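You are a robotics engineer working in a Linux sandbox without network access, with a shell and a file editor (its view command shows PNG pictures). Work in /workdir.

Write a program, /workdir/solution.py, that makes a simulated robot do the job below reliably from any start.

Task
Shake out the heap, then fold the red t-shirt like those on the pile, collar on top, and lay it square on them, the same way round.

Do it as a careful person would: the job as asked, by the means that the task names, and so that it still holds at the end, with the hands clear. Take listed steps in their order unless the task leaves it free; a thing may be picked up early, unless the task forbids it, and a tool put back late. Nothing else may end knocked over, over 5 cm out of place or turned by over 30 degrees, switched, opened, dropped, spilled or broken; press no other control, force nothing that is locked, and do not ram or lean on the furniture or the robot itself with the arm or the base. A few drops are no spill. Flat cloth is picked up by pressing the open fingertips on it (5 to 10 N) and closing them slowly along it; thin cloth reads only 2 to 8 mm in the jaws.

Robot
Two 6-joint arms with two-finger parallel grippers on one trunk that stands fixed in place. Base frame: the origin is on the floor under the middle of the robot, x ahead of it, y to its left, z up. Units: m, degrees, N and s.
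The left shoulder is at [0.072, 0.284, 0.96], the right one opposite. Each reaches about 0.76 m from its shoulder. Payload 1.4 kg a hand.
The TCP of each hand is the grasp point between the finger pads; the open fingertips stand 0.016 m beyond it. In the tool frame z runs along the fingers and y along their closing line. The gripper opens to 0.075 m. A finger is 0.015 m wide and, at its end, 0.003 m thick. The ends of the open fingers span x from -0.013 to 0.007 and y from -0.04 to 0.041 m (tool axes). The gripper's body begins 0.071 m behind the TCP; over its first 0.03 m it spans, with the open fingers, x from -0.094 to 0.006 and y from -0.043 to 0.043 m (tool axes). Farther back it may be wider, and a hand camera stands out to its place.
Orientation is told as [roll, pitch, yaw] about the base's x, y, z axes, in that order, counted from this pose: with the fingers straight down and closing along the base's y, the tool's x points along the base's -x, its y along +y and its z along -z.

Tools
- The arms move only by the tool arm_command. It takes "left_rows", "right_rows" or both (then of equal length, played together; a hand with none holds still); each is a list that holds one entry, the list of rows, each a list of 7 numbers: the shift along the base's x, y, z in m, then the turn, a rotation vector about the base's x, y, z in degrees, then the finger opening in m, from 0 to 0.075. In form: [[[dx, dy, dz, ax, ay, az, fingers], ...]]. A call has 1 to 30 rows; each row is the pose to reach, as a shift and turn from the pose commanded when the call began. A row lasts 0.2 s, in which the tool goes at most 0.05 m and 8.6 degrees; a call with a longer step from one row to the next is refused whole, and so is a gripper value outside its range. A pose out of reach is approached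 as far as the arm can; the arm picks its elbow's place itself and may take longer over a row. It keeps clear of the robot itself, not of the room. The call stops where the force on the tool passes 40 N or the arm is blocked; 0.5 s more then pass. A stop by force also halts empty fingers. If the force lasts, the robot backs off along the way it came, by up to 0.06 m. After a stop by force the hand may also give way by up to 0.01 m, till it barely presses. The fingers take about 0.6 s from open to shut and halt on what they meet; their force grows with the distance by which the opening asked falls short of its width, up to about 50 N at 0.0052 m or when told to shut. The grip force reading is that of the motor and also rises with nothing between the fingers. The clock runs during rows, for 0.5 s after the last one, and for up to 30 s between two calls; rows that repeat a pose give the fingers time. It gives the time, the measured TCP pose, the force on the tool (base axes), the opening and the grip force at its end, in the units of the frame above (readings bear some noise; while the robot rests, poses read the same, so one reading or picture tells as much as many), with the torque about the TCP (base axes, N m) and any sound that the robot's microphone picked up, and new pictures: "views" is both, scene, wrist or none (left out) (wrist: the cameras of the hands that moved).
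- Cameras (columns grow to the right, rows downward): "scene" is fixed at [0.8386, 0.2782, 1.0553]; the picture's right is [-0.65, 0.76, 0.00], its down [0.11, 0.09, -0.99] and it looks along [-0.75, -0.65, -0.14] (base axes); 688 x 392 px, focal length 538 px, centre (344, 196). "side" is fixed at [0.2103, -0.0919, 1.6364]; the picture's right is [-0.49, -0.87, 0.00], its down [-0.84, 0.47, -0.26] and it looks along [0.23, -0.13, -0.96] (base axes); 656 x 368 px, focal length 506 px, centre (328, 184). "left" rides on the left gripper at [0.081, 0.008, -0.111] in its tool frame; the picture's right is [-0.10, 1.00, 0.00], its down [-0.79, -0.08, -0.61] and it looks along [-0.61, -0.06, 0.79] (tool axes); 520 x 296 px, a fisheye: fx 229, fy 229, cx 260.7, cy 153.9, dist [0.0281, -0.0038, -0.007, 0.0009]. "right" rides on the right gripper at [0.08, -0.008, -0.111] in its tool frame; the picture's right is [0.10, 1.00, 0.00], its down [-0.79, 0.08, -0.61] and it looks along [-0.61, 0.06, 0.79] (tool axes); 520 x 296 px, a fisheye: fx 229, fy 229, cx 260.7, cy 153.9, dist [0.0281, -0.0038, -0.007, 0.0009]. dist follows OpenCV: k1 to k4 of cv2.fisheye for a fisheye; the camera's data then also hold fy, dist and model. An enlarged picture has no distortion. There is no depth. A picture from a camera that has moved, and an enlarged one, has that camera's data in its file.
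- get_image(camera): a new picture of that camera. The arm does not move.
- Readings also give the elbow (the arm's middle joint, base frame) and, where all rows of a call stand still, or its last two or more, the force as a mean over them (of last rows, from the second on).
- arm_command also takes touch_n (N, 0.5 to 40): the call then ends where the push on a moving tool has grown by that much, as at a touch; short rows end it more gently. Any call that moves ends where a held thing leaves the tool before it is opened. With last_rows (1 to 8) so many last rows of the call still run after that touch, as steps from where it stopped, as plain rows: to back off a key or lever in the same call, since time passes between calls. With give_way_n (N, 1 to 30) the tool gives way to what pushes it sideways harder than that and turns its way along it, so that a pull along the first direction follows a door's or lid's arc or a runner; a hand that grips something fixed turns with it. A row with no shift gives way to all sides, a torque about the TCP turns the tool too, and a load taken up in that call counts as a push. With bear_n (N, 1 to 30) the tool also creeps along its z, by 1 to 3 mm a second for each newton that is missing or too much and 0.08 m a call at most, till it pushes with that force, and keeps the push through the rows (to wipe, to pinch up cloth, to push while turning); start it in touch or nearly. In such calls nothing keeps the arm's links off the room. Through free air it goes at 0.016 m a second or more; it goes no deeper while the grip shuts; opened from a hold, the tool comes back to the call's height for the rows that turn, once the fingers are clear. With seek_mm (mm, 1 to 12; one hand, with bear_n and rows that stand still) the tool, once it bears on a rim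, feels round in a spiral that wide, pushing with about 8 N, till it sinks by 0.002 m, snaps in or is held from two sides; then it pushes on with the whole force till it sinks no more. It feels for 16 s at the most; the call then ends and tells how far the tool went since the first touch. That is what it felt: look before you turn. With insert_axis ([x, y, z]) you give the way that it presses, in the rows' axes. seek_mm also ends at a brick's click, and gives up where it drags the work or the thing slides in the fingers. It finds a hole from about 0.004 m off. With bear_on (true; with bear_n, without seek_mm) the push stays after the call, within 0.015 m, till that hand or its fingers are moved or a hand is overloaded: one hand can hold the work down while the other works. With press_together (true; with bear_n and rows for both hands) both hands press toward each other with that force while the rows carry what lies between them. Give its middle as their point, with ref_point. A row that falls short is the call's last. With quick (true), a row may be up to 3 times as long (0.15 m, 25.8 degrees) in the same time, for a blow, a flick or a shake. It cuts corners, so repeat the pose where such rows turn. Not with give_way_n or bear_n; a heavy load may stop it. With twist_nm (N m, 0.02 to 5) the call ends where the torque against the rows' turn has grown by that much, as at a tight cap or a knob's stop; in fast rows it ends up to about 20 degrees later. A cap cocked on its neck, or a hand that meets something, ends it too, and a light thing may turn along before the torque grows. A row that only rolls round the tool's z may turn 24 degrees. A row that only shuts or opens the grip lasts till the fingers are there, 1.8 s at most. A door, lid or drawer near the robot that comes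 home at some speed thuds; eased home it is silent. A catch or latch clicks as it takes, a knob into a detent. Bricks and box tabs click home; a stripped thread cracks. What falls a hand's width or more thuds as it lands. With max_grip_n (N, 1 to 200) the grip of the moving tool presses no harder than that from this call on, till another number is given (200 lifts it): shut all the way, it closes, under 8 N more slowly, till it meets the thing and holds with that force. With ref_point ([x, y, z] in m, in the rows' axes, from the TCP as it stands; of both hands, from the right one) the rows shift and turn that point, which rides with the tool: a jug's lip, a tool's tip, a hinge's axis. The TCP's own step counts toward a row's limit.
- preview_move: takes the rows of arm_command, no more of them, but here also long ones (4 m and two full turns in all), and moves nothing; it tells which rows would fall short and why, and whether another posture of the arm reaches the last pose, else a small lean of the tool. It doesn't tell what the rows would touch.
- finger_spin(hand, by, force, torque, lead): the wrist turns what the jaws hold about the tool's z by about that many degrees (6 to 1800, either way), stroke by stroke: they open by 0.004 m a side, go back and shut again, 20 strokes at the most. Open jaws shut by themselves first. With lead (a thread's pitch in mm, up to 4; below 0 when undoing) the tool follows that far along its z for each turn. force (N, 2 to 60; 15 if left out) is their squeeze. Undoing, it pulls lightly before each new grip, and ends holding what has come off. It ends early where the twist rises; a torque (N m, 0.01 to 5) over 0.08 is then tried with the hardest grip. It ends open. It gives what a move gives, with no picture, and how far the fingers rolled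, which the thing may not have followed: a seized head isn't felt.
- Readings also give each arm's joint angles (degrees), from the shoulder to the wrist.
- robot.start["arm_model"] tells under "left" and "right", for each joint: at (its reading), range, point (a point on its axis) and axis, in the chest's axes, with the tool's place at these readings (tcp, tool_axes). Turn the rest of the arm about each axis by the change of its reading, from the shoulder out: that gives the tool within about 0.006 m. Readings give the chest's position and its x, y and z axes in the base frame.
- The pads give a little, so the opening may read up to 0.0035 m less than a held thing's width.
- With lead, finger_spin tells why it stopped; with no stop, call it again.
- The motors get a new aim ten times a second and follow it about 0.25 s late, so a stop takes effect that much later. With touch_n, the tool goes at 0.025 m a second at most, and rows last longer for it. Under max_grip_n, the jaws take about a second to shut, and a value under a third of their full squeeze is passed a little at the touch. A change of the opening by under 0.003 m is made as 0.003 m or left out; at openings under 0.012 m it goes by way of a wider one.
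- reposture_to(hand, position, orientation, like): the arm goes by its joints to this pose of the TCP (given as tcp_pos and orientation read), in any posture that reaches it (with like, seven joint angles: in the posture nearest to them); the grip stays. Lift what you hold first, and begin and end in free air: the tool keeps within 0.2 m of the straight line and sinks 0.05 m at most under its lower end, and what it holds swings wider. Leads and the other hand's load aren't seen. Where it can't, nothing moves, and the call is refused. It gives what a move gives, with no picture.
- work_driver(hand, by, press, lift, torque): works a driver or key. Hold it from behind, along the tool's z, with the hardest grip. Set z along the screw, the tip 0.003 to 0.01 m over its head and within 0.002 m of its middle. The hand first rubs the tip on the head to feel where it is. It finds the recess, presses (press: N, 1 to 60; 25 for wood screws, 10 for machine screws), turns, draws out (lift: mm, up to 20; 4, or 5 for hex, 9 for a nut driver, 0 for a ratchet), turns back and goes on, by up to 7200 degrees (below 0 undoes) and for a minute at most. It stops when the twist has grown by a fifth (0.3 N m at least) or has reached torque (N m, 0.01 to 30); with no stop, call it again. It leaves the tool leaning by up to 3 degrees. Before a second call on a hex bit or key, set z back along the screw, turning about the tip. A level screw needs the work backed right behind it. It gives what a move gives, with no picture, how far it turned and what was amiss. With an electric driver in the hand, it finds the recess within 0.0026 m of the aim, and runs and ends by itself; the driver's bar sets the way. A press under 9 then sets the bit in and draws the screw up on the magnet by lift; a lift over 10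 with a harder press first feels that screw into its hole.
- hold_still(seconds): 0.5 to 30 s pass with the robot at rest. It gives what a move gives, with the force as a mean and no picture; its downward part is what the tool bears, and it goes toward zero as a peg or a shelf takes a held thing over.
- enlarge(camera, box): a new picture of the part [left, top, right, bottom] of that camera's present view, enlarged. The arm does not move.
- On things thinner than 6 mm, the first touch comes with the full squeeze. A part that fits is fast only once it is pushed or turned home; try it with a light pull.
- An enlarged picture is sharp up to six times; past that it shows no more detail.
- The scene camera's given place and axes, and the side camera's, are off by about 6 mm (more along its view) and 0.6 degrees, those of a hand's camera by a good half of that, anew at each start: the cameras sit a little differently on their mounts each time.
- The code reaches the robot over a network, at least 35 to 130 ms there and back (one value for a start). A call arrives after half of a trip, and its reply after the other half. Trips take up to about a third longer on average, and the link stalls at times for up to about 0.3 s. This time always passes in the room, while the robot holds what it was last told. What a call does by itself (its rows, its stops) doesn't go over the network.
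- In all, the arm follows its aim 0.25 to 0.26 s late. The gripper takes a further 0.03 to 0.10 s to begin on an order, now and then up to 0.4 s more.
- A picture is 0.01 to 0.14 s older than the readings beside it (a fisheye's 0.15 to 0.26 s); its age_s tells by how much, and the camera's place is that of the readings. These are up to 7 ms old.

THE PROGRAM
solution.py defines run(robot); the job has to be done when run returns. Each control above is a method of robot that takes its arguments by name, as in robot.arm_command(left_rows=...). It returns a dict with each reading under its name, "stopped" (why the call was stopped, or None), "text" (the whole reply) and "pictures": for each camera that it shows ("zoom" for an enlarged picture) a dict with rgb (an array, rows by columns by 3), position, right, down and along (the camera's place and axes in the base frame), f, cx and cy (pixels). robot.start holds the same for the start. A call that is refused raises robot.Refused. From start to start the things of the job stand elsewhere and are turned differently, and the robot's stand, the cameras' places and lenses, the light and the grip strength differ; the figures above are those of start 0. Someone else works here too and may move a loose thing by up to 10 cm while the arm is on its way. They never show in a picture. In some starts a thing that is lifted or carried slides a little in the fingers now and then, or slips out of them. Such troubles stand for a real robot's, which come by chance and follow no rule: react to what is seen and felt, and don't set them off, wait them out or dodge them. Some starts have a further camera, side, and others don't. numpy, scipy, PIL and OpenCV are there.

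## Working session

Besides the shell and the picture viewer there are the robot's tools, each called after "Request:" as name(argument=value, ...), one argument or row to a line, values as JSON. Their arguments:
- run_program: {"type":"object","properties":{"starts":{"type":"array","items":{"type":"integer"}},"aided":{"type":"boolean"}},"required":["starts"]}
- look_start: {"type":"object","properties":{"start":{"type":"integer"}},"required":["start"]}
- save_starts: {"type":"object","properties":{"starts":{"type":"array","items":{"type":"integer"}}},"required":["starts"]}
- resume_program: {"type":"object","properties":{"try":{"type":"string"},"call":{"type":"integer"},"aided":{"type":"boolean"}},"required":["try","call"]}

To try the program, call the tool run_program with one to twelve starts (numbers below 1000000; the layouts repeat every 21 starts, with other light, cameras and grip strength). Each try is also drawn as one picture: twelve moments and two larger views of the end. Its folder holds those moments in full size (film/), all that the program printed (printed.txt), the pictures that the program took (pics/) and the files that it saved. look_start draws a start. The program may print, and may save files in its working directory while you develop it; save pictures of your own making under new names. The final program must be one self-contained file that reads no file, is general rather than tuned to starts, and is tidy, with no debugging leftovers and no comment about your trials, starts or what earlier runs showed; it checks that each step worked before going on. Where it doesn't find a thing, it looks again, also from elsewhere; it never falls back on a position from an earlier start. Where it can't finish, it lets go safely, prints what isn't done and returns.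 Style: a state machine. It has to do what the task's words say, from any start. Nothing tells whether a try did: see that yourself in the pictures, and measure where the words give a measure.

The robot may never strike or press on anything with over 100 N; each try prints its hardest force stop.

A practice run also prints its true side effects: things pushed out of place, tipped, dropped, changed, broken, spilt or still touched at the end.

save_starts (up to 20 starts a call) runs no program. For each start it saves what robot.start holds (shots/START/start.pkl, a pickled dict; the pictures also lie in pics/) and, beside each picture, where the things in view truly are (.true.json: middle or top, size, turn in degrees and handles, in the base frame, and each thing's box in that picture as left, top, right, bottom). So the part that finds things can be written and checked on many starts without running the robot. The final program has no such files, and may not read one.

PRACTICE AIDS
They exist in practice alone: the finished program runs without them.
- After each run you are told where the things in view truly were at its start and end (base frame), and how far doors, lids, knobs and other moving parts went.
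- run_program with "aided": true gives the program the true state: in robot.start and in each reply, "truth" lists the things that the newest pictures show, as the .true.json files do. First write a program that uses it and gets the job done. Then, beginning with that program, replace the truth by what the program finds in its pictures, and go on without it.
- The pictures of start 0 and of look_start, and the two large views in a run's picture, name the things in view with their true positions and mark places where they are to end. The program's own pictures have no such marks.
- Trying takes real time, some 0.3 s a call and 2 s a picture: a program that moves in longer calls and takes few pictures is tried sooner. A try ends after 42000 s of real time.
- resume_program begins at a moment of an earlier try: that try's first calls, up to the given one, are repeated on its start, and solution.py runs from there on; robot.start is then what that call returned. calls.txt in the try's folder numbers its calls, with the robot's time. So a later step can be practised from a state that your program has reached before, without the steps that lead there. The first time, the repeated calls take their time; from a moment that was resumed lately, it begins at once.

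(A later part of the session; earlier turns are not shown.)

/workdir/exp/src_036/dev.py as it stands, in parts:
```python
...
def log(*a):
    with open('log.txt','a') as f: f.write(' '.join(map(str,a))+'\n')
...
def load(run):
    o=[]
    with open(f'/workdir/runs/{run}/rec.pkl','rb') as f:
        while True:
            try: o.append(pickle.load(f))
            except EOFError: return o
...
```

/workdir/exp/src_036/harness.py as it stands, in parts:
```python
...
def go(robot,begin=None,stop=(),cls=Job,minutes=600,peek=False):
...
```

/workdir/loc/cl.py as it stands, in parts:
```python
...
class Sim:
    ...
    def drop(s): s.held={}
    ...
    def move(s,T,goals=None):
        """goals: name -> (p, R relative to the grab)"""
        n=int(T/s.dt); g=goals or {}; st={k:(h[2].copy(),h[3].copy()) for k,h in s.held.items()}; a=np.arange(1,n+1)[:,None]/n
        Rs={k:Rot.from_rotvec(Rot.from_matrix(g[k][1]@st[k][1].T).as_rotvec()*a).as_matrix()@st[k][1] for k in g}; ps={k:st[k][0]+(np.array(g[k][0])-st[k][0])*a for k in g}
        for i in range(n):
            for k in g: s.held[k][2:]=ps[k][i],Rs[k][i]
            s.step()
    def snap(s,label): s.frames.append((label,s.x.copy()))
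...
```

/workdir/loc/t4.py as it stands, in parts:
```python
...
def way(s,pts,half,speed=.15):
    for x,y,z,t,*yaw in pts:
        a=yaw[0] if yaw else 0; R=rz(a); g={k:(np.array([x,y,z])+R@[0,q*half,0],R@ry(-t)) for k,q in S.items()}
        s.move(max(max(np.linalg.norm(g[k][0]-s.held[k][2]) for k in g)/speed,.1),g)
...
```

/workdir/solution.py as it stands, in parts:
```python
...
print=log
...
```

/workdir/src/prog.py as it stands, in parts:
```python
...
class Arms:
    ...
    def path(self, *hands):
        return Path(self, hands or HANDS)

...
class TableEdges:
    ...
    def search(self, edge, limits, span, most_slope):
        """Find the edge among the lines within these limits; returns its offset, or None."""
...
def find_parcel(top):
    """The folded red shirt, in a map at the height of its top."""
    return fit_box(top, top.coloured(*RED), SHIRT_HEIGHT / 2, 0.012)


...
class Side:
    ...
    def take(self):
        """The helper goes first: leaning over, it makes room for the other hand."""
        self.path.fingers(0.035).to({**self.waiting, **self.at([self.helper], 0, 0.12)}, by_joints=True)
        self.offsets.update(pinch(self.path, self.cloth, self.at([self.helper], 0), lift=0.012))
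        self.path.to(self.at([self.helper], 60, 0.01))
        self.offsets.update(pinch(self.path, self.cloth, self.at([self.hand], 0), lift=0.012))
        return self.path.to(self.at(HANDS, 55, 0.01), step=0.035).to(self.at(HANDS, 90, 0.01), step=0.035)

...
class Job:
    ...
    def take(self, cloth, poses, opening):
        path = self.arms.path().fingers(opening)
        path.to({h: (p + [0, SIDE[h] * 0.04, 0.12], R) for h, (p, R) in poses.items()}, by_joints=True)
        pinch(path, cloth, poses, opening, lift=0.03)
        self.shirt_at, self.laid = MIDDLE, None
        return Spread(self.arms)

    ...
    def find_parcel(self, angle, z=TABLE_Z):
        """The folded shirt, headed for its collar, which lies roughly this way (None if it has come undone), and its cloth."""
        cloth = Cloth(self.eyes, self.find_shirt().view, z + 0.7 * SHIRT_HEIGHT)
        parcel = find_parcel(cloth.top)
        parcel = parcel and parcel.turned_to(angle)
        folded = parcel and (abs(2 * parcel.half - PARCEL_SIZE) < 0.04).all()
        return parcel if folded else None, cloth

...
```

```bash
cd /workdir/loc; cat > t8.py <<'E'
from t5 import *
def openend(s,inset=.022,rot=-85,over=0,comb=True,half=.064):
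    X=s.x[:,0].min(); m=s.x[s.x[:,0]<X+.05,1]; y=(m.max()+m.min())/2; take(s,X+inset,y,half,r=.02); L=np.ptp(s.x[:,0])-inset; px,py=s.pile; nx=px-.105
    way(s,[(X+inset,y,.03,-60),(X+.06,y,.12,-85),(X+L*.5,y,.042+L+.03,-90),(nx+.01,py,.042+L+.03,-90)],half); s.move(.2); s.snap('hang')
    way(s,[(nx+.01,py,.042+L-.01,-90)],half,.1)
    way(s,[(nx+.01+(L-.025+over)*np.sin(np.radians(a))**1.35,py,.072+(L-.04)*abs(np.cos(np.radians(a)))**1.35,-90+(rot+90)*a/90) for a in(20,40,60,78,90)],half); s.move(.2)
    if comb:
        p=s.held['l'][2]; way(s,[(p[0]+.015,py,p[2]-.005,-140)],half)
    s.drop(); s.move(.5)
if __name__=='__main__':
    go([(f'c{c} e{e} {k}',R%(c,e)+f'openend(s,{k})') for c in(.027,.02) for e,k in((.405,''),(.405,'comb=0'),(.42,''),(.405,'over=.015'))])
E
time OMP_NUM_THREADS=1 python3 t8.py; cd ..; python3 - <<'E'
import re,glob,numpy as np,ast
for f in sorted(glob.glob('runs/03[14]_*/log.txt')):
    L=open(f).read().split('\n'); 
    for i,l in enumerate(L):
        if l.startswith('== check_turn') or l.startswith('== turn_round'):
            for m in L[i+1:i+4]:
                if 'truth red' in m:
                    v=re.findall(r'-?\d+\.?\d*',m); v=np.array(v,float)
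                    c,k,n=v[:3],v[3:15].reshape(4,3),v[15:18]; d=(n-c)[:2]; d/=np.linalg.norm(d); s=np.array([-d[1],d[0]])
                    print(f[5:17],l[3:13],'hem u',np.round((k[:2,:2]-n[:2])@d,3),'v',np.round((k[:2,:2]-n[:2])@s,3),'z',k[:2,2],'neck from centre %.3f'%((n-c)[:2]@d)); break
E
```

```text
c0.027 e0.405  size 0.218 0.184 0.039 hem corners [[0.016, -0.009, -0.014], [0.012, 0.025, -0.01]] box [0.347, -0.313, 0.565, -0.13]
c0.027 e0.405 comb=0 size 0.227 0.189 0.040 hem corners [[0.03, -0.001, -0.015], [0.024, 0.031, -0.009]] box [0.338, -0.32, 0.565, -0.13]
c0.027 e0.42  size 0.228 0.181 0.049 hem corners [[0.035, -0.01, -0.023], [0.03, 0.022, -0.018]] box [0.344, -0.311, 0.572, -0.13]
c0.027 e0.405 over=.015 size 0.221 0.180 0.053 hem corners [[0.006, -0.012, -0.017], [0.002, 0.02, -0.009]] box [0.36, -0.31, 0.581, -0.13]
c0.02 e0.405  size 0.222 0.200 0.042 hem corners [[0.02, -0.055, -0.006], [0.022, 0.01, -0.01]] box [0.348, -0.317, 0.569, -0.116]
c0.02 e0.405 comb=0 size 0.233 0.203 0.038 hem corners [[0.033, -0.063, -0.013], [0.037, 0.001, -0.019]] box [0.334, -0.316, 0.566, -0.113]
c0.02 e0.42  size 0.231 0.199 0.038 hem corners [[0.033, -0.056, -0.01], [0.034, 0.007, -0.011]] box [0.338, -0.317, 0.569, -0.118]
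c0.02 e0.405 over=.015 size 0.220 0.197 0.053 hem corners [[0.008, -0.051, -0.015], [0.004, 0.013, -0.015]] box [0.356, -0.316, 0.576, -0.119]
031_start105 turn_round hem u [-0.048 -0.075] v [-0.017  0.028] z [0.749 0.787] neck from centre 0.125
031_start105 check_turn hem u [-0.046 -0.065] v [-0.02   0.032] z [0.747 0.775] neck from centre 0.123
031_start106 turn_round hem u [-0.059 -0.04 ] v [-0.021  0.026] z [0.758 0.749] neck from centre 0.124
031_start106 check_turn hem u [-0.054 -0.036] v [-0.023  0.027] z [0.754 0.749] neck from centre 0.120
031_start108 turn_round hem u [-0.054 -0.051] v [-0.058  0.018] z [0.753 0.755] neck from centre 0.124
031_start108 check_turn hem u [-0.052 -0.051] v [-0.06   0.017] z [0.753 0.755] neck from centre 0.122
031_start109 turn_round hem u [-0.104 -0.038] v [-0.03   0.032] z [0.78  0.775] neck from centre 0.121
031_start109 check_turn hem u [-0.096 -0.033] v [-0.028  0.037] z [0.779 0.768] neck from centre 0.118
031_start110 turn_round hem u [-0.014 -0.02 ] v [-0.04   0.051] z [0.752 0.76 ] neck from centre 0.114
031_start110 check_turn hem u [-0.013 -0.025] v [-0.041  0.057] z [0.751 0.756] neck from centre 0.113
031_start111 turn_round hem u [-0.027 -0.03 ] v [0.001 0.063] z [0.745 0.758] neck from centre 0.116
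031_start111 check_turn hem u [-0.027 -0.047] v [0.001 0.083] z [0.744 0.754] neck from centre 0.118
031_start115 turn_round hem u [-0.042 -0.096] v [-0.02  0.09] z [0.76  0.757] neck from centre 0.130
031_start115 check_turn hem u [-0.041 -0.108] v [-0.022  0.089] z [0.759 0.75 ] neck from centre 0.129
031_start119 turn_round hem u [-0.06  -0.055] v [-0.036 -0.016] z [0.752 0.766] neck from centre 0.125
031_start119 check_turn hem u [-0.059 -0.053] v [-0.044 -0.013] z [0.751 0.765] neck from centre 0.125
031_start121 turn_round hem u [-0.036 -0.025] v [-0.029  0.003] z [0.762 0.747] neck from centre 0.119
031_start121 check_turn hem u [-0.034 -0.032] v [-0.032  0.015] z [0.758 0.747] neck from centre 0.120
031_start125 turn_round hem u [-0.024 -0.043] v [-0.03   0.025] z [0.752 0.763] neck from centre 0.122
031_start125 check_turn hem u [-0.023 -0.045] v [-0.032  0.036] z [0.749 0.762] neck from centre 0.122
034_start126 turn_round hem u [-0.023 -0.044] v [-0.037  0.024] z [0.748 0.755] neck from centre 0.119
034_start126 check_turn hem u [-0.029 -0.045] v [-0.037  0.025] z [0.748 0.753] neck from centre 0.120
034_start127 turn_round hem u [-0.004 -0.02 ] v [-0.028  0.012] z [0.748 0.744] neck from centre 0.113
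034_start127 check_turn hem u [-0.006 -0.019] v [-0.029  0.011] z [0.749 0.743] neck from centre 0.112
034_start130 turn_round hem u [-0.026 -0.028] v [-0.007  0.045] z [0.749 0.766] neck from centre 0.120
034_start130 check_turn hem u [-0.028 -0.027] v [-0.013  0.044] z [0.748 0.764] neck from centre 0.120
034_start133 turn_round hem u [ 0.004 -0.013] v [-0.027  0.027] z [0.747 0.749] neck from centre 0.111
034_start133 check_turn hem u [-0.002 -0.013] v [-0.025  0.027] z [0.745 0.749] neck from centre 0.112
034_start134 turn_round hem u [-0.017 -0.022] v [-0.036  0.01 ] z [0.747 0.749] neck from centre 0.113
034_start134 check_turn hem u [-0.021 -0.024] v [-0.037  0.005] z [0.747 0.745] neck from centre 0.113
034_start135 turn_round hem u [-0.029 -0.04 ] v [0.005 0.043] z [0.757 0.751] neck from centre 0.117
034_start135 check_turn hem u [-0.03 -0.04] v [0.002 0.044] z [0.752 0.751] neck from centre 0.117
034_start136 turn_round hem u [-0.005 -0.009] v [-0.028  0.009] z [0.746 0.744] neck from centre 0.113
034_start136 check_turn hem u [-0.008 -0.009] v [-0.029  0.011] z [0.744 0.744] neck from centre 0.112
034_start138 turn_round hem u [-0.034 -0.034] v [-0.022  0.01 ] z [0.779 0.752] neck from centre 0.119
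034_start138 check_turn hem u [-0.038 -0.037] v [-0.026  0.009] z [0.772 0.753] neck from centre 0.119
034_start139 turn_round hem u [-0.039 -0.029] v [-0.035  0.006] z [0.75  0.749] neck from centre 0.119
034_start139 check_turn hem u [-0.042 -0.027] v [-0.034  0.008] z [0.748 0.748] neck from centre 0.118
034_start143 turn_round hem u [-0.027 -0.042] v [-0.02   0.016] z [0.746 0.754] neck from centre 0.120
034_start143 check_turn hem u [-0.031 -0.043] v [-0.028  0.017] z [0.746 0.754] neck from centre 0.121
034_start144 turn_round hem u [-0.08  -0.052] v [-0.031  0.016] z [0.786 0.766] neck from centre 0.125
034_start144 check_turn hem u [-0.051 -0.04 ] v [-0.044  0.035] z [0.786 0.767] neck from centre 0.126
034_start146 turn_round hem u [-0.019 -0.021] v [-0.044  0.019] z [0.766 0.744] neck from centre 0.115
034_start146 check_turn hem u [-0.026 -0.023] v [-0.031  0.017] z [0.752 0.744] neck from centre 0.115
real	0m23.567s
user	0m44.852s
sys	0m0.290s
```

View /workdir/view/a.jpg

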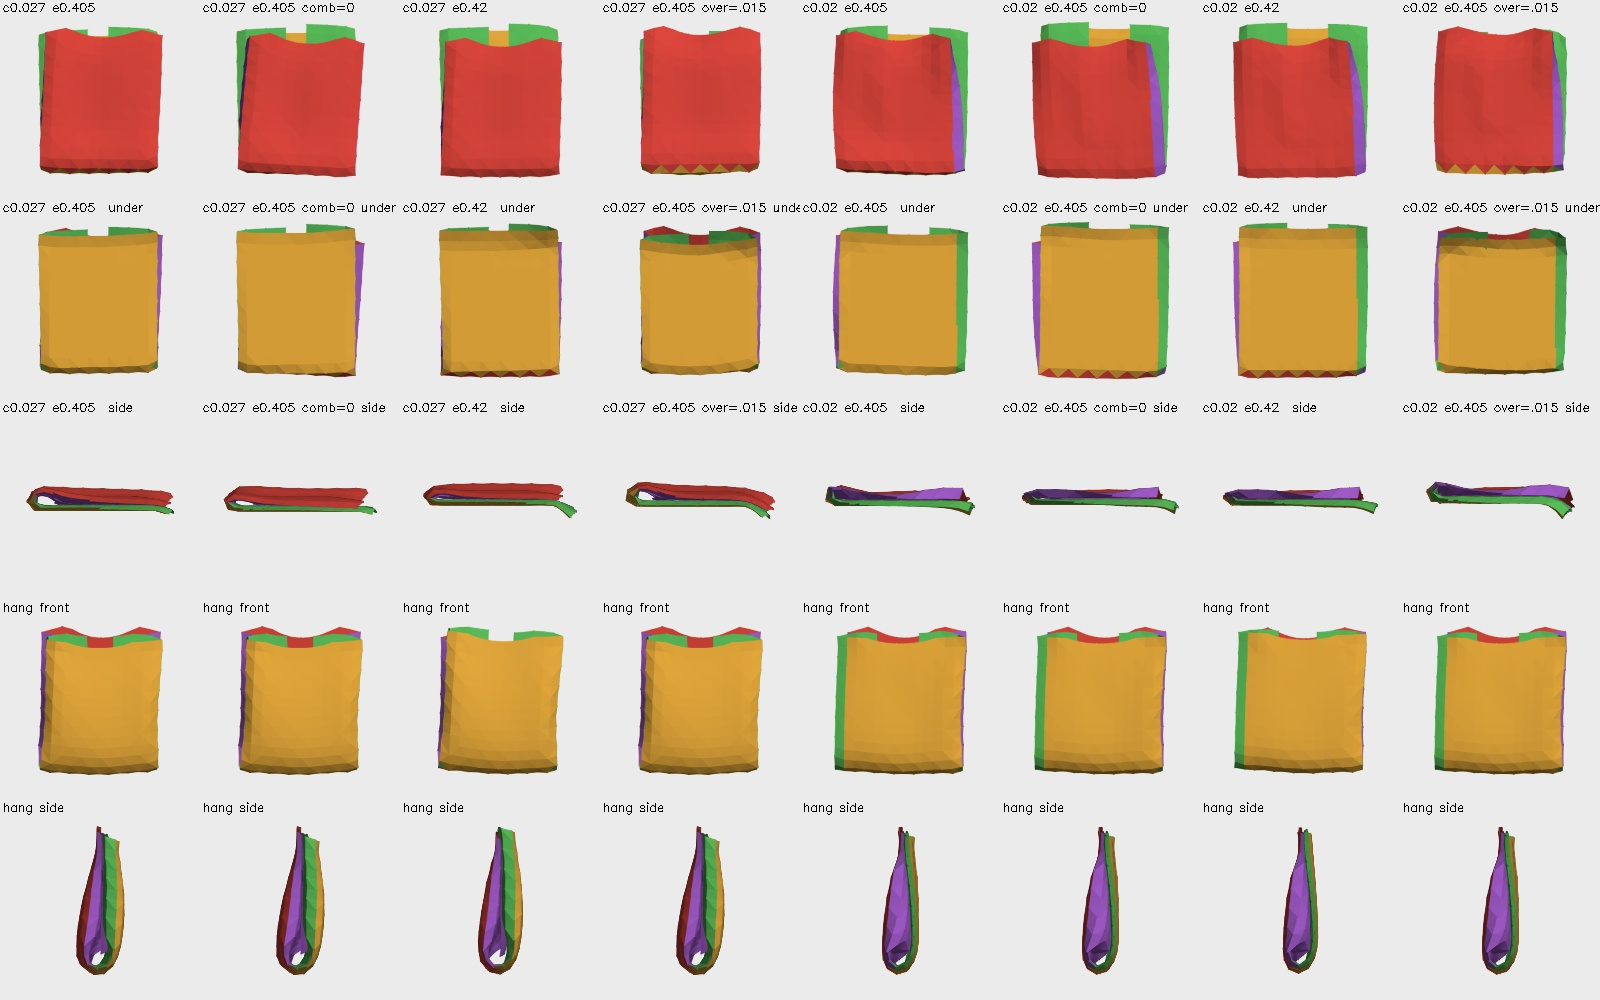

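```bash
cd /workdir; python3 - <<'E'
import json,glob
seen=0
for f in sorted(glob.glob('shots/*/*.true.json')+glob.glob('shots/*/pics/*.true.json')):
    d=json.load(open(f)); d=d if isinstance(d,list) else d.get('things',d)
    for t in d:
        if isinstance(t,dict) and ('folded' in t['name'] or 'pile' in t['name'] or 'yellow' in t['name']):
            print(f,{k:v for k,v in t.items() if k!='box'}); seen+=1
    if seen>5: break
E
python3 - <<'E'
import sys; sys.path.insert(0,'/workdir/src')
from dev import *
for r in ('034_start134','034_start136','034_start127'):
    last={}
    for n,name,kw,rep in load(r):
        for t in rep.get('truth',[]): last[t['name']]=t
    for k,t in last.items(): print(r,{a:b for a,b in t.items() if a not in('box','in_picture')})
E
```

```text
shots/12/pics/000_left.true.json {'name': 'folded yellow t-shirt', 'centre': [0.437, -0.66, 0.771], 'size': [0.189, 0.229, 0.021], 'yaw': -68.0, 'tilt': 0, 'foot_top_z': [0.761, 0.782]}
shots/12/pics/000_left.true.json {'name': 'folded blue t-shirt', 'centre': [0.439, -0.668, 0.75], 'size': [0.189, 0.229, 0.021], 'yaw': -70.0, 'tilt': 0, 'foot_top_z': [0.738, 0.762]}
shots/12/pics/000_right.true.json {'name': 'folded yellow t-shirt', 'centre': [0.437, -0.66, 0.771], 'size': [0.189, 0.229, 0.021], 'yaw': -68.0, 'tilt': 0, 'foot_top_z': [0.761, 0.782]}
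shots/12/pics/000_right.true.json {'name': 'folded blue t-shirt', 'centre': [0.439, -0.668, 0.75], 'size': [0.189, 0.229, 0.021], 'yaw': -70.0, 'tilt': 0, 'foot_top_z': [0.738, 0.762]}
shots/12/pics/000_scene.true.json {'name': 'folded yellow t-shirt', 'centre': [0.437, -0.66, 0.771], 'size': [0.189, 0.229, 0.021], 'yaw': -68.0, 'tilt': 0, 'foot_top_z': [0.761, 0.782]}
shots/12/pics/000_scene.true.json {'name': 'folded blue t-shirt', 'centre': [0.439, -0.668, 0.75], 'size': [0.189, 0.229, 0.021], 'yaw': -70.0, 'tilt': 0, 'foot_top_z': [0.738, 0.762]}
034_start134 {'name': 'red t-shirt', 'centre': [0.393, -0.642, 0.792], 'corners': [[0.524, -0.594, 0.756], [0.317, -0.529, 0.803], [0.287, -0.715, 0.793], [0.492, -0.769, 0.782]], 'top_z': 0.824, 'own_corners': [[0.47, -0.568, 0.745], [0.412, -0.774, 0.794], [0.43, -0.74, 0.791], [0.426, -0.615, 0.788]], 'lies_open': 0.33, 'neck': [0.527, -0.658, 0.778]}
034_start134 {'name': 'cardboard flat', 'centre': [0.459, 0.068, 0.767], 'size': [0.26, 0.2, 0.055], 'yaw': -67.0, 'tilt': 0, 'foot_top_z': [0.74, 0.795]}
034_start134 {'name': 'folded yellow t-shirt', 'centre': [0.398, -0.663, 0.771], 'size': [0.189, 0.229, 0.021], 'yaw': -108.0, 'tilt': 0, 'foot_top_z': [0.761, 0.782]}
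034_start134 {'name': 'folded blue t-shirt', 'centre': [0.398, -0.652, 0.75], 'size': [0.189, 0.229, 0.021], 'yaw': -110.0, 'tilt': 0, 'foot_top_z': [0.738, 0.762]}
034_start136 {'name': 'red t-shirt', 'centre': [0.533, -0.801, 0.793], 'corners': [[0.643, -0.704, 0.784], [0.451, -0.686, 0.799], [0.437, -0.876, 0.791], [0.623, -0.919, 0.786]], 'top_z': 0.822, 'own_corners': [[0.645, -0.717, 0.787], [0.572, -0.928, 0.745], [0.548, -0.866, 0.794], [0.546, -0.78, 0.786]], 'lies_open': 0.33, 'neck': [0.656, -0.803, 0.783]}
034_start136 {'name': 'cardboard flat', 'centre': [0.66, 0.086, 0.767], 'size': [0.26, 0.2, 0.055], 'yaw': -61.0, 'tilt': 0, 'foot_top_z': [0.74, 0.795]}
034_start136 {'name': 'folded yellow t-shirt', 'centre': [0.544, -0.8, 0.771], 'size': [0.189, 0.229, 0.021], 'yaw': -103.0, 'tilt': 0, 'foot_top_z': [0.761, 0.782]}
034_start136 {'name': 'folded blue t-shirt', 'centre': [0.54, -0.794, 0.75], 'size': [0.189, 0.229, 0.021], 'yaw': -103.0, 'tilt': 0, 'foot_top_z': [0.738, 0.762]}
034_start127 {'name': 'red t-shirt', 'centre': [0.451, -0.765, 0.795], 'corners': [[0.593, -0.811, 0.791], [0.519, -0.644, 0.781], [0.333, -0.721, 0.808], [0.394, -0.875, 0.8]], 'top_z': 0.819, 'own_corners': [[0.495, -0.642, 0.768], [0.545, -0.789, 0.786], [0.481, -0.764, 0.798], [0.484, -0.808, 0.792]], 'lies_open': 0.3, 'neck': [0.565, -0.718, 0.783]}
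034_start127 {'name': 'cardboard flat', 'centre': [0.553, 0.072, 0.767], 'size': [0.26, 0.2, 0.055], 'yaw': -73.0, 'tilt': 0, 'foot_top_z': [0.74, 0.795]}
034_start127 {'name': 'folded yellow t-shirt', 'centre': [0.474, -0.764, 0.771], 'size': [0.189, 0.229, 0.021], 'yaw': -74.0, 'tilt': 0, 'foot_top_z': [0.761, 0.782]}
034_start127 {'name': 'folded blue t-shirt', 'centre': [0.471, -0.749, 0.75], 'size': [0.189, 0.229, 0.021], 'yaw': -76.0, 'tilt': 0, 'foot_top_z': [0.738, 0.762]}
```

```bash
cd /workdir; cat src/p7_slide.py; cat /tmp/k1.py | head -90
```

```text
# ------------------------------------------------ sliding the tray and pile
#
# The pile lies where only the right hand reaches, and only two hands can lay the shirt neatly. So the pile is
# towed in by a fingertip on its top and, once the shirt lies on it, pushed back by two fingertips at its side.
# Either way it runs on an arc whose curvature grows with the distance between its middle and the line of force.
# Places are rows of (x, y, angle).

SHOULDER = BASE['right'][:2]
TOWED_RADIUS, PUSHED_RADIUS = 0.112, 0.095
TOW_AREA = np.array([0.072, 0.053])
PUSH_REACH = (([20, 40, 60, 80, 94, 98], [0.675, 0.65, 0.605, 0.545, 0.51, 0]),
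              ([58, 62, 80, 100, 120, 140, 160], [0, 0.59, 0.54, 0.485, 0.44, 0.405, 0.38]))
TRAY_STOPOVER = Frame(0.56, 0.07, 80)


def wall_pose(wall, above=0.):
    return at_height(wall.origin, TABLE_Z + 0.042 + above), tool(wall.angle, 46)


def tray_grip(tray, goal):
    """A hand and a place on the tray's walls that it reaches both before and after the slide, or None."""
    length, width = tray.half
    holds = [((-length + 0.045, width - 0.002), 0), ((-length + 0.025, width - 0.002), 0), ((length - 0.045, width - 0.002), 180),
             ((-length + 0.002, width - 0.045), -90), ((length - 0.002, width - 0.045), -90)]
    for hand in ('right', 'left'):
        for hold in holds:
            poses = [wall_pose(place.moved(*hold), above) for place in (tray, goal) for above in (0, 0.08)]
            if all(slack(hand, p + 0.006 * unit(BASE[hand] - p), R) > 1 and trunk_gap(p, R) > 0 for p, R in poses):
                return hand, hold


def slide_tray(arms, tray, goal):
    """Pinch the tray's wall and slide it to the goal or, if no grip allows that, to a stopover; returns where to."""
    goal = goal if tray_grip(tray, goal) else TRAY_STOPOVER
    if not tray_grip(tray, goal):
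        raise Trouble('the tray is out of reach')
    hand, hold = tray_grip(tray, goal)
    start, end = tray.moved(*hold), goal.moved(*hold)

    def at(wall, above=0.):
        return {hand: wall_pose(wall, above)}

    path = arms.path(hand).fingers(0.06).to(at(start, 0.08), by_joints=True).to(at(start), step=0.02)
    path.fingers(0.).wait(1).run(max_grip_n=15)
    if not arms.holds(hand):
        raise Trouble("the fingers missed the tray's wall")
    if hand == 'right' and np.linalg.norm(end.origin - start.origin) > 0.2:
        azimuth = 0.7 * max(heading(wall.origin - SHOULDER) for wall in (start, end))
        reach = max(np.linalg.norm(wall.origin - SHOULDER) for wall in (start, end)) - 0.04
        path.to(at(Frame(*SHOULDER + reach * towards(azimuth), azimuth + 25), 0.002), step=0.03, turn=6)
    path.to(at(end, 0.002), step=0.03, turn=6).wait(1).run()
    let_go(path, [hand], 0.04).to(at(end, 0.08), step=0.03).run(max_grip_n=200)
    return Box(*goal.place, tray.half)


def on_arc(start, end, share):
    """The place after this share of the arc from start to end."""
    turn = end[..., 2] - start[..., 2]
    scale = share * np.sinc(share * turn / 360) / np.sinc(turn / 360)
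    chord = turned(end[..., :2] - start[..., :2], (share - 1) * turn / 2) * scale[..., None]
    return start + np.concatenate([chord, share * turn[..., None]], -1)


def course_of(start, end):
    """The way that the pile's middle goes along the arc, in the pile's own axes, and its turn in radians."""
    turn = end[..., 2] - start[..., 2]
    return turned(end[..., :2] - start[..., :2], -start[..., 2] - turn / 2) / np.sinc(turn / 360)[..., None], np.radians(turn)


def tow_holds(start, end, half):
    """Where on the pile to press for each arc, and a cost that is infinite where it can't be done."""
    course, turn = course_of(start, end)
    length = np.linalg.norm(course, axis=-1) + 1e-9
    course = course / length[..., None]
    ahead = np.linspace(-0.06, 0.08, 8)[:, None]
    holds = ahead[..., None] * course + (TOWED_RADIUS ** 2 * turn / length)[..., None] * course[..., ::-1] * [1, -1]
    costs = np.where((abs(holds) < TOW_AREA).all(-1), length * (2 + 40 * np.maximum(0.03 - ahead, 0)), np.inf)
    for share in (0, 0.5, 1):
        place = on_arc(start, end, share)
        point = place[..., :2] + turned(holds, place[..., 2])
        reach = np.linalg.norm(point - SHOULDER, axis=-1)
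        costs += np.where((point[..., 0] > 0.28) & (reach < 0.675), 4 * np.maximum(reach - 0.58, 0), np.inf)
    best = costs.argmin(0), np.arange(len(turn))
    return holds[best], costs[best]


def push_holds(start, end, half):
    """For each arc: where on the pile's side to push, heading which way and with which roll of the hand; and the cost."""
    course, turn = course_of(start, end)
    face = np.round(heading(course) / 90)
    ahead, aside = (turned(course, -90 * face) + 1e-9).T
    depth, width = np.where(face % 2, half[1], half[0]), np.where(face % 2, half[0], half[1])
    line = -(PUSHED_RADIUS ** 2 * turn + depth * aside) / ahead
    offset = np.clip(line, 0.058 - width, width - 0.058)
    hold = turned(np.column_stack([-depth, offset]), 90 * face)
    slant, beside = abs(aside / ahead) / 0.45, abs(line - offset) / 0.025
    costs = np.where((slant < 1) & (beside < 1), 2 * ahead + 0.5 * slant ** 4 + 0.5 * beside ** 4, np.inf) + [[0], [0.3]]
    for share in (0, 0.5, 1):
        place = on_arc(start, end, share)
        point, direction = place[:, :2] + turned(hold, place[:, 2]), place[:, 2] + 90 * face
        across_arm = abs(wrap(direction - heading(point - SHOULDER)))
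        spare = np.array([np.interp(across_arm, *reach) for reach in PUSH_REACH]) - np.linalg.norm(point - SHOULDER, axis=-1)
        behind = point - (0.16 if share else 0.19) * towards(direction)
        clear = (behind[:, 0] > TRUNK_FRONT + 0.02) | (behind[:, 1] < -TRUNK_HALF_WIDTH - 0.12)
        costs += np.where((spare > 0) & clear, 5 * np.maximum(0.03 - spare, 0), np.inf)
    return np.column_stack([hold, 90 * face, 180 * costs.argmin(0)]), costs.min(0)


def plan_slide(pile, goal, tolerance, holds_for, allowed):
    """The first arc, as (hold, end), of the cheapest way to the goal; None if it is best to stay.

    Random arcs are added backwards from the goal; of the places they start at, the best in each neighbourhood is kept.
    """
    def arcs(starts, ends):
        holds, costs = holds_for(starts, ends, pile.half)
        free = allowed(on_arc(starts, ends, 0.33)) & allowed(on_arc(starts, ends, 0.67)) & allowed(ends)
        length, turn = np.linalg.norm((ends - starts)[:, :2], axis=1), abs(ends - starts)[:, 2]
        inexact = (0.08 * length * (1 + turn / 30) / (tolerance[0] + 0.12 * np.linalg.norm((ends - goal)[:, :2], axis=1))) ** 2
        return holds, np.where(free & (length < 0.3) & (turn < 100), 1 + costs + inexact, np.inf)

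    def off_goal(places):
        off = places - goal
        return ((off[..., :2] / tolerance[:2]) ** 2).sum(-1) + (wrap(off[..., 2]) / tolerance[2]) ** 2

    random = np.random.default_rng(0)
    close = goal + random.normal(size=(3000, 3)) * tolerance * 2 * random.uniform(0, 1.4, (3000, 1)) ** 2
    places, to_go = close, off_goal(close)
    for _ in range(5):
        parents = random.integers(len(places), size=20000)
        length = random.uniform(0.02, 0.3, len(parents))
        turn = random.uniform(-1, 1, len(parents)) * np.minimum(750 * length, 100)
        starts = places[parents] + np.column_stack([length[:, None] * towards(random.uniform(0, 360, len(parents))), turn])
        places, to_go = np.vstack([places, starts]), np.r_[to_go, to_go[parents] + arcs(starts, places[parents])[1]]
        order = np.argsort(to_go)[:np.isfinite(to_go).sum()]
        cells = np.round(places[order] / [0.02, 0.02, 10]) @ [1e6, 1e3, 1]
        keep = order[np.unique(cells, return_index=True)[1]]
        places, to_go = places[keep], to_go[keep]
    ends, to_go = np.vstack([close, places]), np.r_[off_goal(close), to_go]
    ends[:, 2] = pile.angle + wrap(ends[:, 2] - pile.angle)
    holds, costs = arcs(np.broadcast_to(pile.place, ends.shape), ends)
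    best = (costs + to_go).argmin()
    return (holds[best], ends[best]) if costs[best] + to_go[best] < off_goal(pile.place) else None


def tow(arms, hold, start, end):
    """Press on the pile at `hold` and lead it along the arc, turning the fingers with it."""
    places = [on_arc(start, end, share) for share in np.linspace(0, 1, 7)]
    points = [Frame(*place).world(hold) for place in places]
    spin = np.array([place[2] - heading(point - SHOULDER) for place, point in zip(places, points)])

    def at(i, above=None):
        outward = points[i] - SHOULDER
        depth = np.interp(np.linalg.norm(outward), [0.25, 0.33, 0.48, 0.62], [0.012, 0.018, 0.027, 0.038])
        for lean in range(10, 60, 2):
            R = tool(heading(outward), lean, np.clip(spin[i] - spin[3], -60, 60))
            p = at_height(points[i], PILE_TOP) - FINGERTIP * R[:, 2]
            if slack('right', p - depth * UP, R) > 4:
                break
        return {'right': (p + (-depth if above is None else above) * UP, R)}

    path = arms.path('right').fingers(0.)
    path.to(at(0, 0.08), by_joints=True).to(at(0, 0.012), step=0.025).to(at(0), step=0.015).wait(1)
    for i in range(1, len(points)):
        path.to(at(i), step=0.03)
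    path.wait(1).to(at(-1, 0.02), step=0.02).to(at(-1, 0.08)).run()


def push(arms, hold, start, end):
    """Push the pile's lowest shirt along the arc, with both open fingertips just over the table, which they feel for first."""
    leans = sorted(range(14, 31 if hold[3] else 47, 2), key=lambda lean: abs(lean - (24 if hold[3] else 38)))

    def at(share, back=0., above=0.):
        contact = Frame(*on_arc(start, end, share)).moved(hold[:2], hold[2])
        tips = at_height(contact.world([-back - (0.006 if hold[3] else 0.01), 0]), TABLE_Z - 0.003 + above)
        poses = [(tips - FINGERTIP * R[:, 2], R) for R in (tool(contact.angle, lean, hold[3]) for lean in leans)]
        return {'right': next((pose for pose in poses if slack('right', *pose) > 3), poses[0])}

    path = arms.path('right').fingers(0.075)
    path.to(at(0, 0.035, 0.12), by_joints=True).to(at(0, 0.035, 0.025), step=0.035).to(at(0, 0.035), step=0.007).run()
    above = np.clip(arms.lag('right')[2] + 0.006, 0.009, 0.017)
    path.to(at(0, 0.035, above)).to(at(0, 0, above), step=0.02).run()
    for share in np.linspace(0, 1, 7)[1:]:
        path.to(at(share, -0.005 * share, above), step=0.025, turn=6)
    path.to(at(1, 0.03, 0.02), step=0.025).to(at(1, 0.04, 0.12)).run()
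import sys; sys.path.insert(0,'/workdir/src'); sys.path.insert(0,'/workdir')
from fake import *
f=Fake('016_start13:0'); J=Job(f); A=J.arms
Y0,A0=-.01,3; DX=0
class C:
    offset=lambda *a:np.zeros(2)
    sleeve_hold=lambda s,F,side:np.array([min(.32,.69-F.origin[0]),s.v]); v=.21
    hem_corner=lambda *a:np.array([0,.16])
    far_ends=lambda s:[]
    inward=lambda s,t:np.array([1.,0])*0
    fold_edge=lambda s,P:(P.moved([-P.half[0],0],180),.064)
    span=lambda *a:(0,.064)
    extent=lambda *a:.095
    tip=lambda s,d,near:np.array(near)
C=C()
only=[a for a in sys.argv[1:] if '=' not in a]
for a in sys.argv[1:]:
    if '=' in a: exec(a)
def test(name,fn,pt=MIDDLE):
    if only and not any(o in name for o in only): return
    A.path().to({'left':ASIDE['left'],'right':viewpoint(pt)},by_joints=True,opening=0.).run()
    f.bad=[]; f.close=[]; f.n=0; t=f.r['t']
    try: fn(); A.path().to({'left':ASIDE['left'],'right':viewpoint(pt)},by_joints=True,opening=0.).run(); e=''
    except Exception as x: e=repr(x)
    print(name,'t %.0f'%(f.r['t']-t),e,'bad',len(f.bad),[(b[:3],b[3].round(2),None if b[4] is None else b[4].round()) for b in f.bad[:2]],f.close)
if __name__=='__main__':
  for e in(.2,.25,.3,.35,.4):
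    J.eyes.corner=np.array([e,.35]); hx=J.hem_x; print('hem_x',hx)
    S=J.shirt=Frame(hx,0,0); T=lambda *p:[np.array(q) for q in p]
    def span(v):
        def st(s,most): s.half_span=min(v,most)
        Spread.stretch=st
    span(.148)
    test(' fling',lambda:J.shake_by_hem(C,T((hx+.01,.15),(hx+.01,-.15))))
    for C.v in(.17,.215): test(' page',lambda:J.turn_over(C))
    test(' draw',lambda:J.take_hem(C,T((.385,.15),(.385,-.15))).draw_to(hx))
    span(.22)
    test(' heap',lambda:J.shake_by_ends(C,T((e+.06,-.19),(e+.135,-.35))))
    test(' sleeves',lambda:J.shake_by_ends(C,T((min(hx+.33,.66),.22),(min(hx+.33,.66),-.22))))
    span(.27); test(' diag',lambda:J.shake_by_ends(C,T((hx+.3,.22),(hx+.03,-.15))))
    for C.v in(.17,.215):
      for h in HANDS: test(' fold '+h,lambda:Side(A,C,Frame(hx,Y0,A0),h).fold())
    test(' half',lambda:fold_hem_to_collar(A,C,S,e))
    test(' swing',lambda:swing_round(A,C,Box(.54,-.02,-4,[.102,.087]),max(.275,e-.03)))
    P=Box(max(.42,e+.08)+DX,-.22,2,[.102,.087])
    for a in(172,180,188): test(f' lay{a}',lambda:lay_on_pile(A,C,Box(max(.275,e-.03)+.2,.003,a,[.107,.085]),P))
    for h in HANDS: test(' tuck',lambda:tuck_in(A,C,S,h,(.37,.12)))
    C.tip=lambda d:P.world([-.1,.08]); J.shirt_at=P.origin; J.pile=P; test(' off',lambda:J.move_to_middle(C,True))
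```

```bash
cd /workdir; python3 - <<'E'
import sys,glob,re; sys.path.insert(0,'/workdir/src')
from dev import *
for d in sorted(glob.glob('runs/034_*')):
    r=d[5:]; txt=open(d+'/log.txt').read()
    try: R=load(r)
    except Exception as e: print(r,'no rec'); continue
    for st in('fold_in_half','turn_round','check_turn','check_stack'):
        m=re.findall(r'== %s call (\d+)'%st,txt)
        if not m: continue
        n=int(m[-1])+1
        t=[t for t in R[n][3].get('truth',[]) if t['name'].startswith('red')] if n<len(R) else []
        if not t: continue
        t=t[0]; c=np.array(t['corners'])[:,:2]; a,b=c[1]-c[0],c[2]-c[1]
        if abs(a[0])<abs(b[0]): a,b=b,a
        fit=re.search(r'== %s call %s.*?find_parcel.*?\] \[(.*?)\]'%(st,m[-1]),txt,re.S)
        print(r[9:],st,'true %.3f x %.3f top %.3f'%(np.linalg.norm(a),np.linalg.norm(b),t['top_z']),fit.group(1) if fit and st!='fold_in_half' else '',end=' | ')
    print()
E
```

```text
126 fold_in_half true 0.413 x 0.191 top 0.787  | 126 turn_round true 0.208 x 0.191 top 0.788 0.212 0.193 | 126 check_turn true 0.177 x 0.195 top 0.785 0.221 0.191 | 126 check_stack true 0.191 x 0.197 top 0.819 0.233 0.231 | 
127 fold_in_half true 0.412 x 0.168 top 0.777  | 127 turn_round true 0.199 x 0.174 top 0.780 0.171 0.2   | 127 check_turn true 0.189 x 0.172 top 0.778 0.207 0.178 | 127 check_stack true 0.197 x 0.187 top 0.820 0.213 0.192 | 
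130 fold_in_half true 0.436 x 0.163 top 0.787  | 130 turn_round true 0.185 x 0.193 top 0.792 0.192 0.208 | 130 check_turn true 0.180 x 0.182 top 0.778 0.219 0.19  | 130 check_stack true 0.226 x 0.178 top 0.825 0.239 0.243 | 
133 fold_in_half true 0.420 x 0.166 top 0.777  | 133 turn_round true 0.198 x 0.200 top 0.789 0.195 0.199 | 133 check_turn true 0.170 x 0.194 top 0.789 0.208 0.188 | 133 check_stack true 0.176 x 0.183 top 0.828 0.206 0.223 | 
134 fold_in_half true 0.421 x 0.167 top 0.776  | 134 turn_round true 0.203 x 0.167 top 0.785 0.171 0.202 | 134 check_turn true 0.196 x 0.176 top 0.784 0.21  0.176 | 134 check_stack true 0.205 x 0.184 top 0.823 0.224 0.192 | 
135 fold_in_half true 0.424 x 0.166 top 0.782  | 135 turn_round true 0.218 x 0.166 top 0.790 0.207 0.168 | 135 check_turn true 0.176 x 0.173 top 0.786 0.214 0.17  | 135 check_stack true 0.233 x 0.177 top 0.821 0.23  0.197 | 
136 fold_in_half true 0.417 x 0.157 top 0.781  | 136 turn_round true 0.198 x 0.157 top 0.785 0.194 0.18  | 136 check_turn true 0.179 x 0.192 top 0.784 0.201 0.186 | 136 check_stack true 0.193 x 0.218 top 0.820 0.209 0.222 | 
138 fold_in_half true 0.419 x 0.145 top 0.786  | 138 turn_round true 0.205 x 0.145 top 0.788 0.21  0.169 | 138 check_turn true 0.221 x 0.158 top 0.781 0.217 0.173 | 138 check_stack true 0.207 x 0.154 top 0.825 0.201 0.221 | 
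139 fold_in_half true 0.421 x 0.180 top 0.785  | 139 turn_round true 0.209 x 0.179 top 0.788 0.208 0.176 | 139 check_turn true 0.184 x 0.178 top 0.785 0.216 0.176 | 139 check_stack true 0.209 x 0.180 top 0.828 0.225 0.208 | 
143 fold_in_half true 0.420 x 0.154 top 0.776  | 143 turn_round true 0.209 x 0.185 top 0.792 0.183 0.212 | 143 check_turn true 0.187 x 0.180 top 0.786 0.219 0.181 | 
144 fold_in_half true 0.402 x 0.120 top 0.789  | 144 turn_round true 0.203 x 0.110 top 0.796 0.198 0.183 | 144 check_turn true 0.205 x 0.328 top 0.788 [0.512, 0.038, 0.786 | 
146 fold_in_half true 0.414 x 0.130 top 0.785  | 146 turn_round true 0.218 x 0.133 top 0.797 0.207 0.179 | 146 check_turn true 0.186 x 0.182 top 0.794 0.215 0.183 | 146 check_stack true 0.208 x 0.176 top 0.822 0.225 0.201 | 
```

```bash
cd /workdir
for s in 170 176; do echo == $s; grep -n -A60 "== take_off" runs/036_start$s/log.txt | grep -v "offset\|neckline" | cut -c1-260 | awk 'NR<=48'; done
```

```text
== 170
156:== take_off call 78 t 282 min 79
157-#79 t283.1 4s | r [ 0.43  -0.187  1.35 ] F[-2 -1 -6] w0.0 g40 
158-    find_cloth . . -> area 0.053 len 0.264 hem 0.58
159-  >> move_to_middle .
160-#80 t287.6 12s | l [0.376 0.354 1.21 ] F[-1  0 -2] w0.0 g36 | r [ 0.345 -0.166  0.858] F[0 0 2] w35.0 g0 
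162-#81 t289.7 52s | l [0.376 0.354 1.211] F[ 0  0 -2] w0.0 g36 | r [ 0.357 -0.166  0.804] F[-1  0  5] w35.0 g0 
163-#82 t292.7 137s | l [0.376 0.354 1.211] F[-1 -1 -2] w0.0 g38 | r [ 0.353 -0.17   0.825] F[ 0 -1 -2] w4.5 g52 
164-#83 t299.3 122s | l [0.376 0.354 1.211] F[-2  0 -1] w0.0 g37 | r [0.412 0.136 0.847] F[-6 -7  0] w30.3 g0 
165-#84 t300.6 20s | l [0.376 0.354 1.211] F[-1 -1 -1] w0.0 g37 | r [0.395 0.115 0.895] F[-4 -7 -3] w30.3 g0 
166:== take_off call 84 t 301 min 85
167-#85 t304.9 20s | r [ 0.345 -0.035  1.344] F[1 1 0] w0.0 g40 
168-    find_cloth . . -> area 0.024 len 0.202 hem 0.00
169-starting over: the shirt did not lie square on the pile
170-== return_pile call 85 t 305 min 85
171-#86 t306.7 4s | r [ 0.429 -0.18   1.347] F[-1 -1 -3] w0.0 g41 
172-    find_pile . . -> Box([ 0.433 -0.238  3.738] [0.208 0.176])
173-    plan_slide Box([ 0.433 -0.238  3.738] [0.214 0.175]) [  0.547  -0.834 -30.745] [0.014 0.014 7.   ] . . -> ([ -0.004   0.087 -90.    180.   ], [ 0.46  -0.512 -0.625])
174-  > push . [ -0.004   0.087 -90.    180.   ] [ 0.433 -0.238  3.738] [ 0.46  -0.512 -0.625]
175-#87 t311.6 19s | r [ 0.422 -0.093  0.758] F[-2 -3  1] w74.3 g0 
176-#88 t312.7 10s | r [ 0.421 -0.13   0.759] F[ 4  4 -2] w74.3 g0 
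177-#89 t316.7 13s | r [ 0.457 -0.366  0.866] F[-1 -1 -2] w74.3 g0 
178-== return_pile call 89 t 317 min 86
179-#90 t320.0 7s | r [ 0.424 -0.429  1.348] F[ 0  0 -3] w0.0 g40 
180-    find_pile . . -> Box([ 0.456 -0.51   2.881] [0.207 0.176])
181-    plan_slide Box([ 0.456 -0.51   2.881] [0.214 0.175]) [  0.547  -0.834 -30.745] [0.014 0.014 7.   ] . . -> ([  0.022   0.087 -90.      0.   ], [  0.4   -0.75 -16.46])
182-  > push . [  0.022   0.087 -90.      0.   ] [ 0.456 -0.51   2.881] [  0.4   -0.75 -16.46]
183-#91 t326.9 12s | r [ 0.487 -0.362  0.761] F[0 0 4] w74.7 g0 
184-#92 t328.0 3s | r [ 0.486 -0.396  0.764] F[ 4  1 -1] w74.8 g0 
185-#93 t332.0 12s | r [ 0.473 -0.617  0.863] F[ 5 -2  0] w74.8 g0 
186-== return_pile call 93 t 332 min 87
187-#94 t337.2 10s | r [ 0.333 -0.571  1.351] F[0 1 1] w0.0 g40 
188-    find_pile . . -> Box([ 0.429 -0.717 75.703] [0.249 0.207])
189-    plan_slide Box([  0.429  -0.717 -14.297] [0.214 0.175]) [  0.547  -0.834 -30.745] [0.014 0.014 7.   ] . . -> ([ -0.027   0.087 -90.      0.   ], [  0.431  -0.805 -11.358])
190-  > push . [ -0.027   0.087 -90.      0.   ] [  0.429  -0.717 -14.297] [  0.431  -0.805 -11.358]
191-#95 t343.6 12s | r [ 0.457 -0.578  0.776] F[-3  2  7] w74.8 g0 
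192-#96 t344.8 3s | r [ 0.45  -0.605  0.781] F[-2  3  3] w75.0 g0 
193-#97 t347.6 8s | r [ 0.445 -0.66   0.867] F[-3  0 -2] w75.0 g0 
194-== return_pile call 97 t 348 min 87
195-#98 t352.5 10s | r [ 0.332 -0.579  1.345] F[ 1 -1 -1] w0.0 g40 
196-    find_pile . . -> Box([ 0.408 -0.786 64.51 ] [0.249 0.207])
197-    plan_slide Box([  0.408  -0.786 -25.49 ] [0.214 0.175]) [  0.547  -0.834 -30.745] [0.014 0.014 7.   ] . . -> ([-0.107 -0.012  0.     0.   ], [  0.545  -0.833 -29.613])
198-  > push . [-0.107 -0.012  0.     0.   ] [  0.408  -0.786 -25.49 ] [  0.545  -0.833 -29.613]
199-#99 t357.8 9s | r [ 0.266 -0.73   0.77 ] F[-1  3  7] w74.8 g0 
200-#100 t358.9 3s | r [ 0.295 -0.743  0.778] F[-2  4  2] w75.0 g0 
201-#101 t362.9 12s | r [ 0.404 -0.757  0.862] F[-3  4 -2] w75.0 g0 
202-== return_pile call 101 t 363 min 88
203-#102 t366.9 8s | r [ 0.358 -0.549  1.344] F[-1  1 -2] w0.0 g39 
204-    find_pile . . -> Box([ 0.547 -0.856 60.354] [0.247 0.22 ])
== 176
153:== take_off call 79 t 278 min 88
154-#80 t279.7 3s | r [ 0.435 -0.18   1.339] F[-1 -2 -5] w0.0 g45 
155-    find_cloth . . -> area 0.043 len 0.248 hem 0.45
156-  >> move_to_middle .
157-#81 t284.2 10s | l [0.375 0.353 1.208] F[-2  0 -3] w0.0 g46 | r [ 0.338 -0.165  0.854] F[0 1 2] w35.0 g0 
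159-#82 t286.4 49s | l [0.375 0.353 1.208] F[-2  0 -2] w0.0 g46 | r [ 0.341 -0.16   0.806] F[-1 -1  8] w35.0 g0 
160-#83 t289.4 125s | l [0.375 0.353 1.208] F[-2 -1 -2] w0.0 g45 | r [ 0.338 -0.163  0.824] F[ 0  0 -3] w4.2 g14 
161-#84 t296.0 174s | l [0.375 0.353 1.208] F[-2 -1 -2] w0.0 g45 | r [0.414 0.111 0.831] F[-4 -4  0] w29.6 g0 
162-#85 t297.3 47s | l [0.375 0.353 1.208] F[ 0  0 -2] w0.0 g45 | r [0.401 0.098 0.885] F[ 0 -1 -2] w29.6 g0 
163:== take_off call 85 t 297 min 95
164-#86 t301.5 48s | r [ 0.354 -0.031  1.334] F[ 1  0 -2] w0.0 g46 
165-    find_cloth . . -> area 0.022 len 0.180 hem 0.00
166-starting over: the shirt did not lie square on the pile
167-== return_pile call 86 t 302 min 96
168-#87 t303.4 6s | r [ 0.438 -0.179  1.334] F[0 0 0] w0.0 g45 
169-    find_pile . . -> Box([ 0.442 -0.227 91.921] [0.173 0.205])
170-    plan_slide Box([ 0.442 -0.227  1.921] [0.203 0.173]) [  0.397  -0.647 -18.941] [0.014 0.014 7.   ] . . -> ([  0.006   0.086 -90.    180.   ], [ 0.434 -0.46   2.098])
171-  > push . [  0.006   0.086 -90.    180.   ] [ 0.442 -0.227  1.921] [ 0.434 -0.46   2.098]
172-#88 t308.0 13s | r [ 0.441 -0.103  0.762] F[-4 -3  4] w74.9 g0 
173-#89 t309.2 4s | r [ 0.439 -0.136  0.762] F[ 2  4 -1] w74.9 g0 
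174-#90 t313.1 20s | r [ 0.428 -0.327  0.864] F[ 0 -1 -2] w74.9 g0 
175-== return_pile call 90 t 313 min 96
176-#91 t316.5 10s | r [ 0.442 -0.41   1.337] F[ 0  0 -1] w0.0 g42 
177-    find_pile . . -> Box([ 0.453 -0.455  3.217] [0.205 0.173])
178-    plan_slide Box([ 0.453 -0.455  3.217] [0.203 0.173]) [  0.397  -0.647 -18.941] [0.014 0.014 7.   ] . . -> ([  0.027   0.086 -90.      0.   ], [ 0.425 -0.585 -4.668])
179-  > push . [  0.027   0.086 -90.      0.   ] [ 0.453 -0.455  3.217] [ 0.425 -0.585 -4.668]
180-#92 t323.4 18s | r [ 0.47  -0.318  0.758] F[1 0 2] w74.5 g0 
181-#93 t324.1 2s | r [ 0.471 -0.318  0.756] F[-2  1  4] w74.5 g0 
182-#94 t325.3 3s | r [ 0.468 -0.35   0.757] F[ 2  1 -1] w74.5 g0 
183-#95 t328.1 12s | r [ 0.456 -0.447  0.859] F[-2  0 -2] w74.5 g0 
184-== return_pile call 95 t 328 min 97
185-#96 t333.4 16s | r [ 0.399 -0.503  1.338] F[-1  1 -2] w0.0 g45 
186-    find_pile . . -> Box([ 0.447 -0.582 86.698] [0.172 0.202])
187-    plan_slide Box([ 0.447 -0.582 -3.302] [0.203 0.173]) [  0.397  -0.647 -18.941] [0.014 0.014 7.   ] . . -> ([  0.043   0.086 -90.      0.   ], [  0.404  -0.651 -17.718])
188-  > push . [  0.043   0.086 -90.      0.   ] [ 0.447 -0.582 -3.302] [  0.404  -0.651 -17.718]
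189-#97 t340.1 18s | r [ 0.494 -0.45   0.755] F[0 1 3] w74.9 g0 
190-#98 t341.2 4s | r [ 0.483 -0.481  0.756] F[ 1  1 -2] w74.9 g0 
191-#99 t344.0 12s | r [ 0.48  -0.529  0.858] F[-2  0 -2] w74.9 g0 
192-== return_pile call 99 t 344 min 98
193-#100 t349.6 16s | r [ 0.37  -0.547  1.336] F[-1  1 -2] w0.0 g46 
194-    find_pile . . -> Box([ 0.429 -0.656 74.118] [0.172 0.202])
195-    plan_slide Box([  0.429  -0.656 -15.882] [0.203 0.173]) [  0.397  -0.647 -18.941] [0.014 0.014 7.   ] . . -> None
196-== inspect_shirt call 100 t 350 min 98
197-#101 t353.4 12s | r [ 0.32  -0.003  1.338] F[1 0 1] w0.0 g45 
198-    find_cloth . . -> area 0.022 len 0.180 hem 0.00
199-  >> shake_by_ends .
200-#102 t358.3 37s | l [0.383 0.197 0.814] F[0 1 2] w30.0 g0 | r [0.459 0.032 0.809] F[-5 -4  0] w30.0 g0 
203-#103 t360.7 93s | l [0.386 0.198 0.759] F[-1 -1  5] w30.0 g0 | r [0.473 0.05  0.766] F[0 0 7] w30.0 g0 
```

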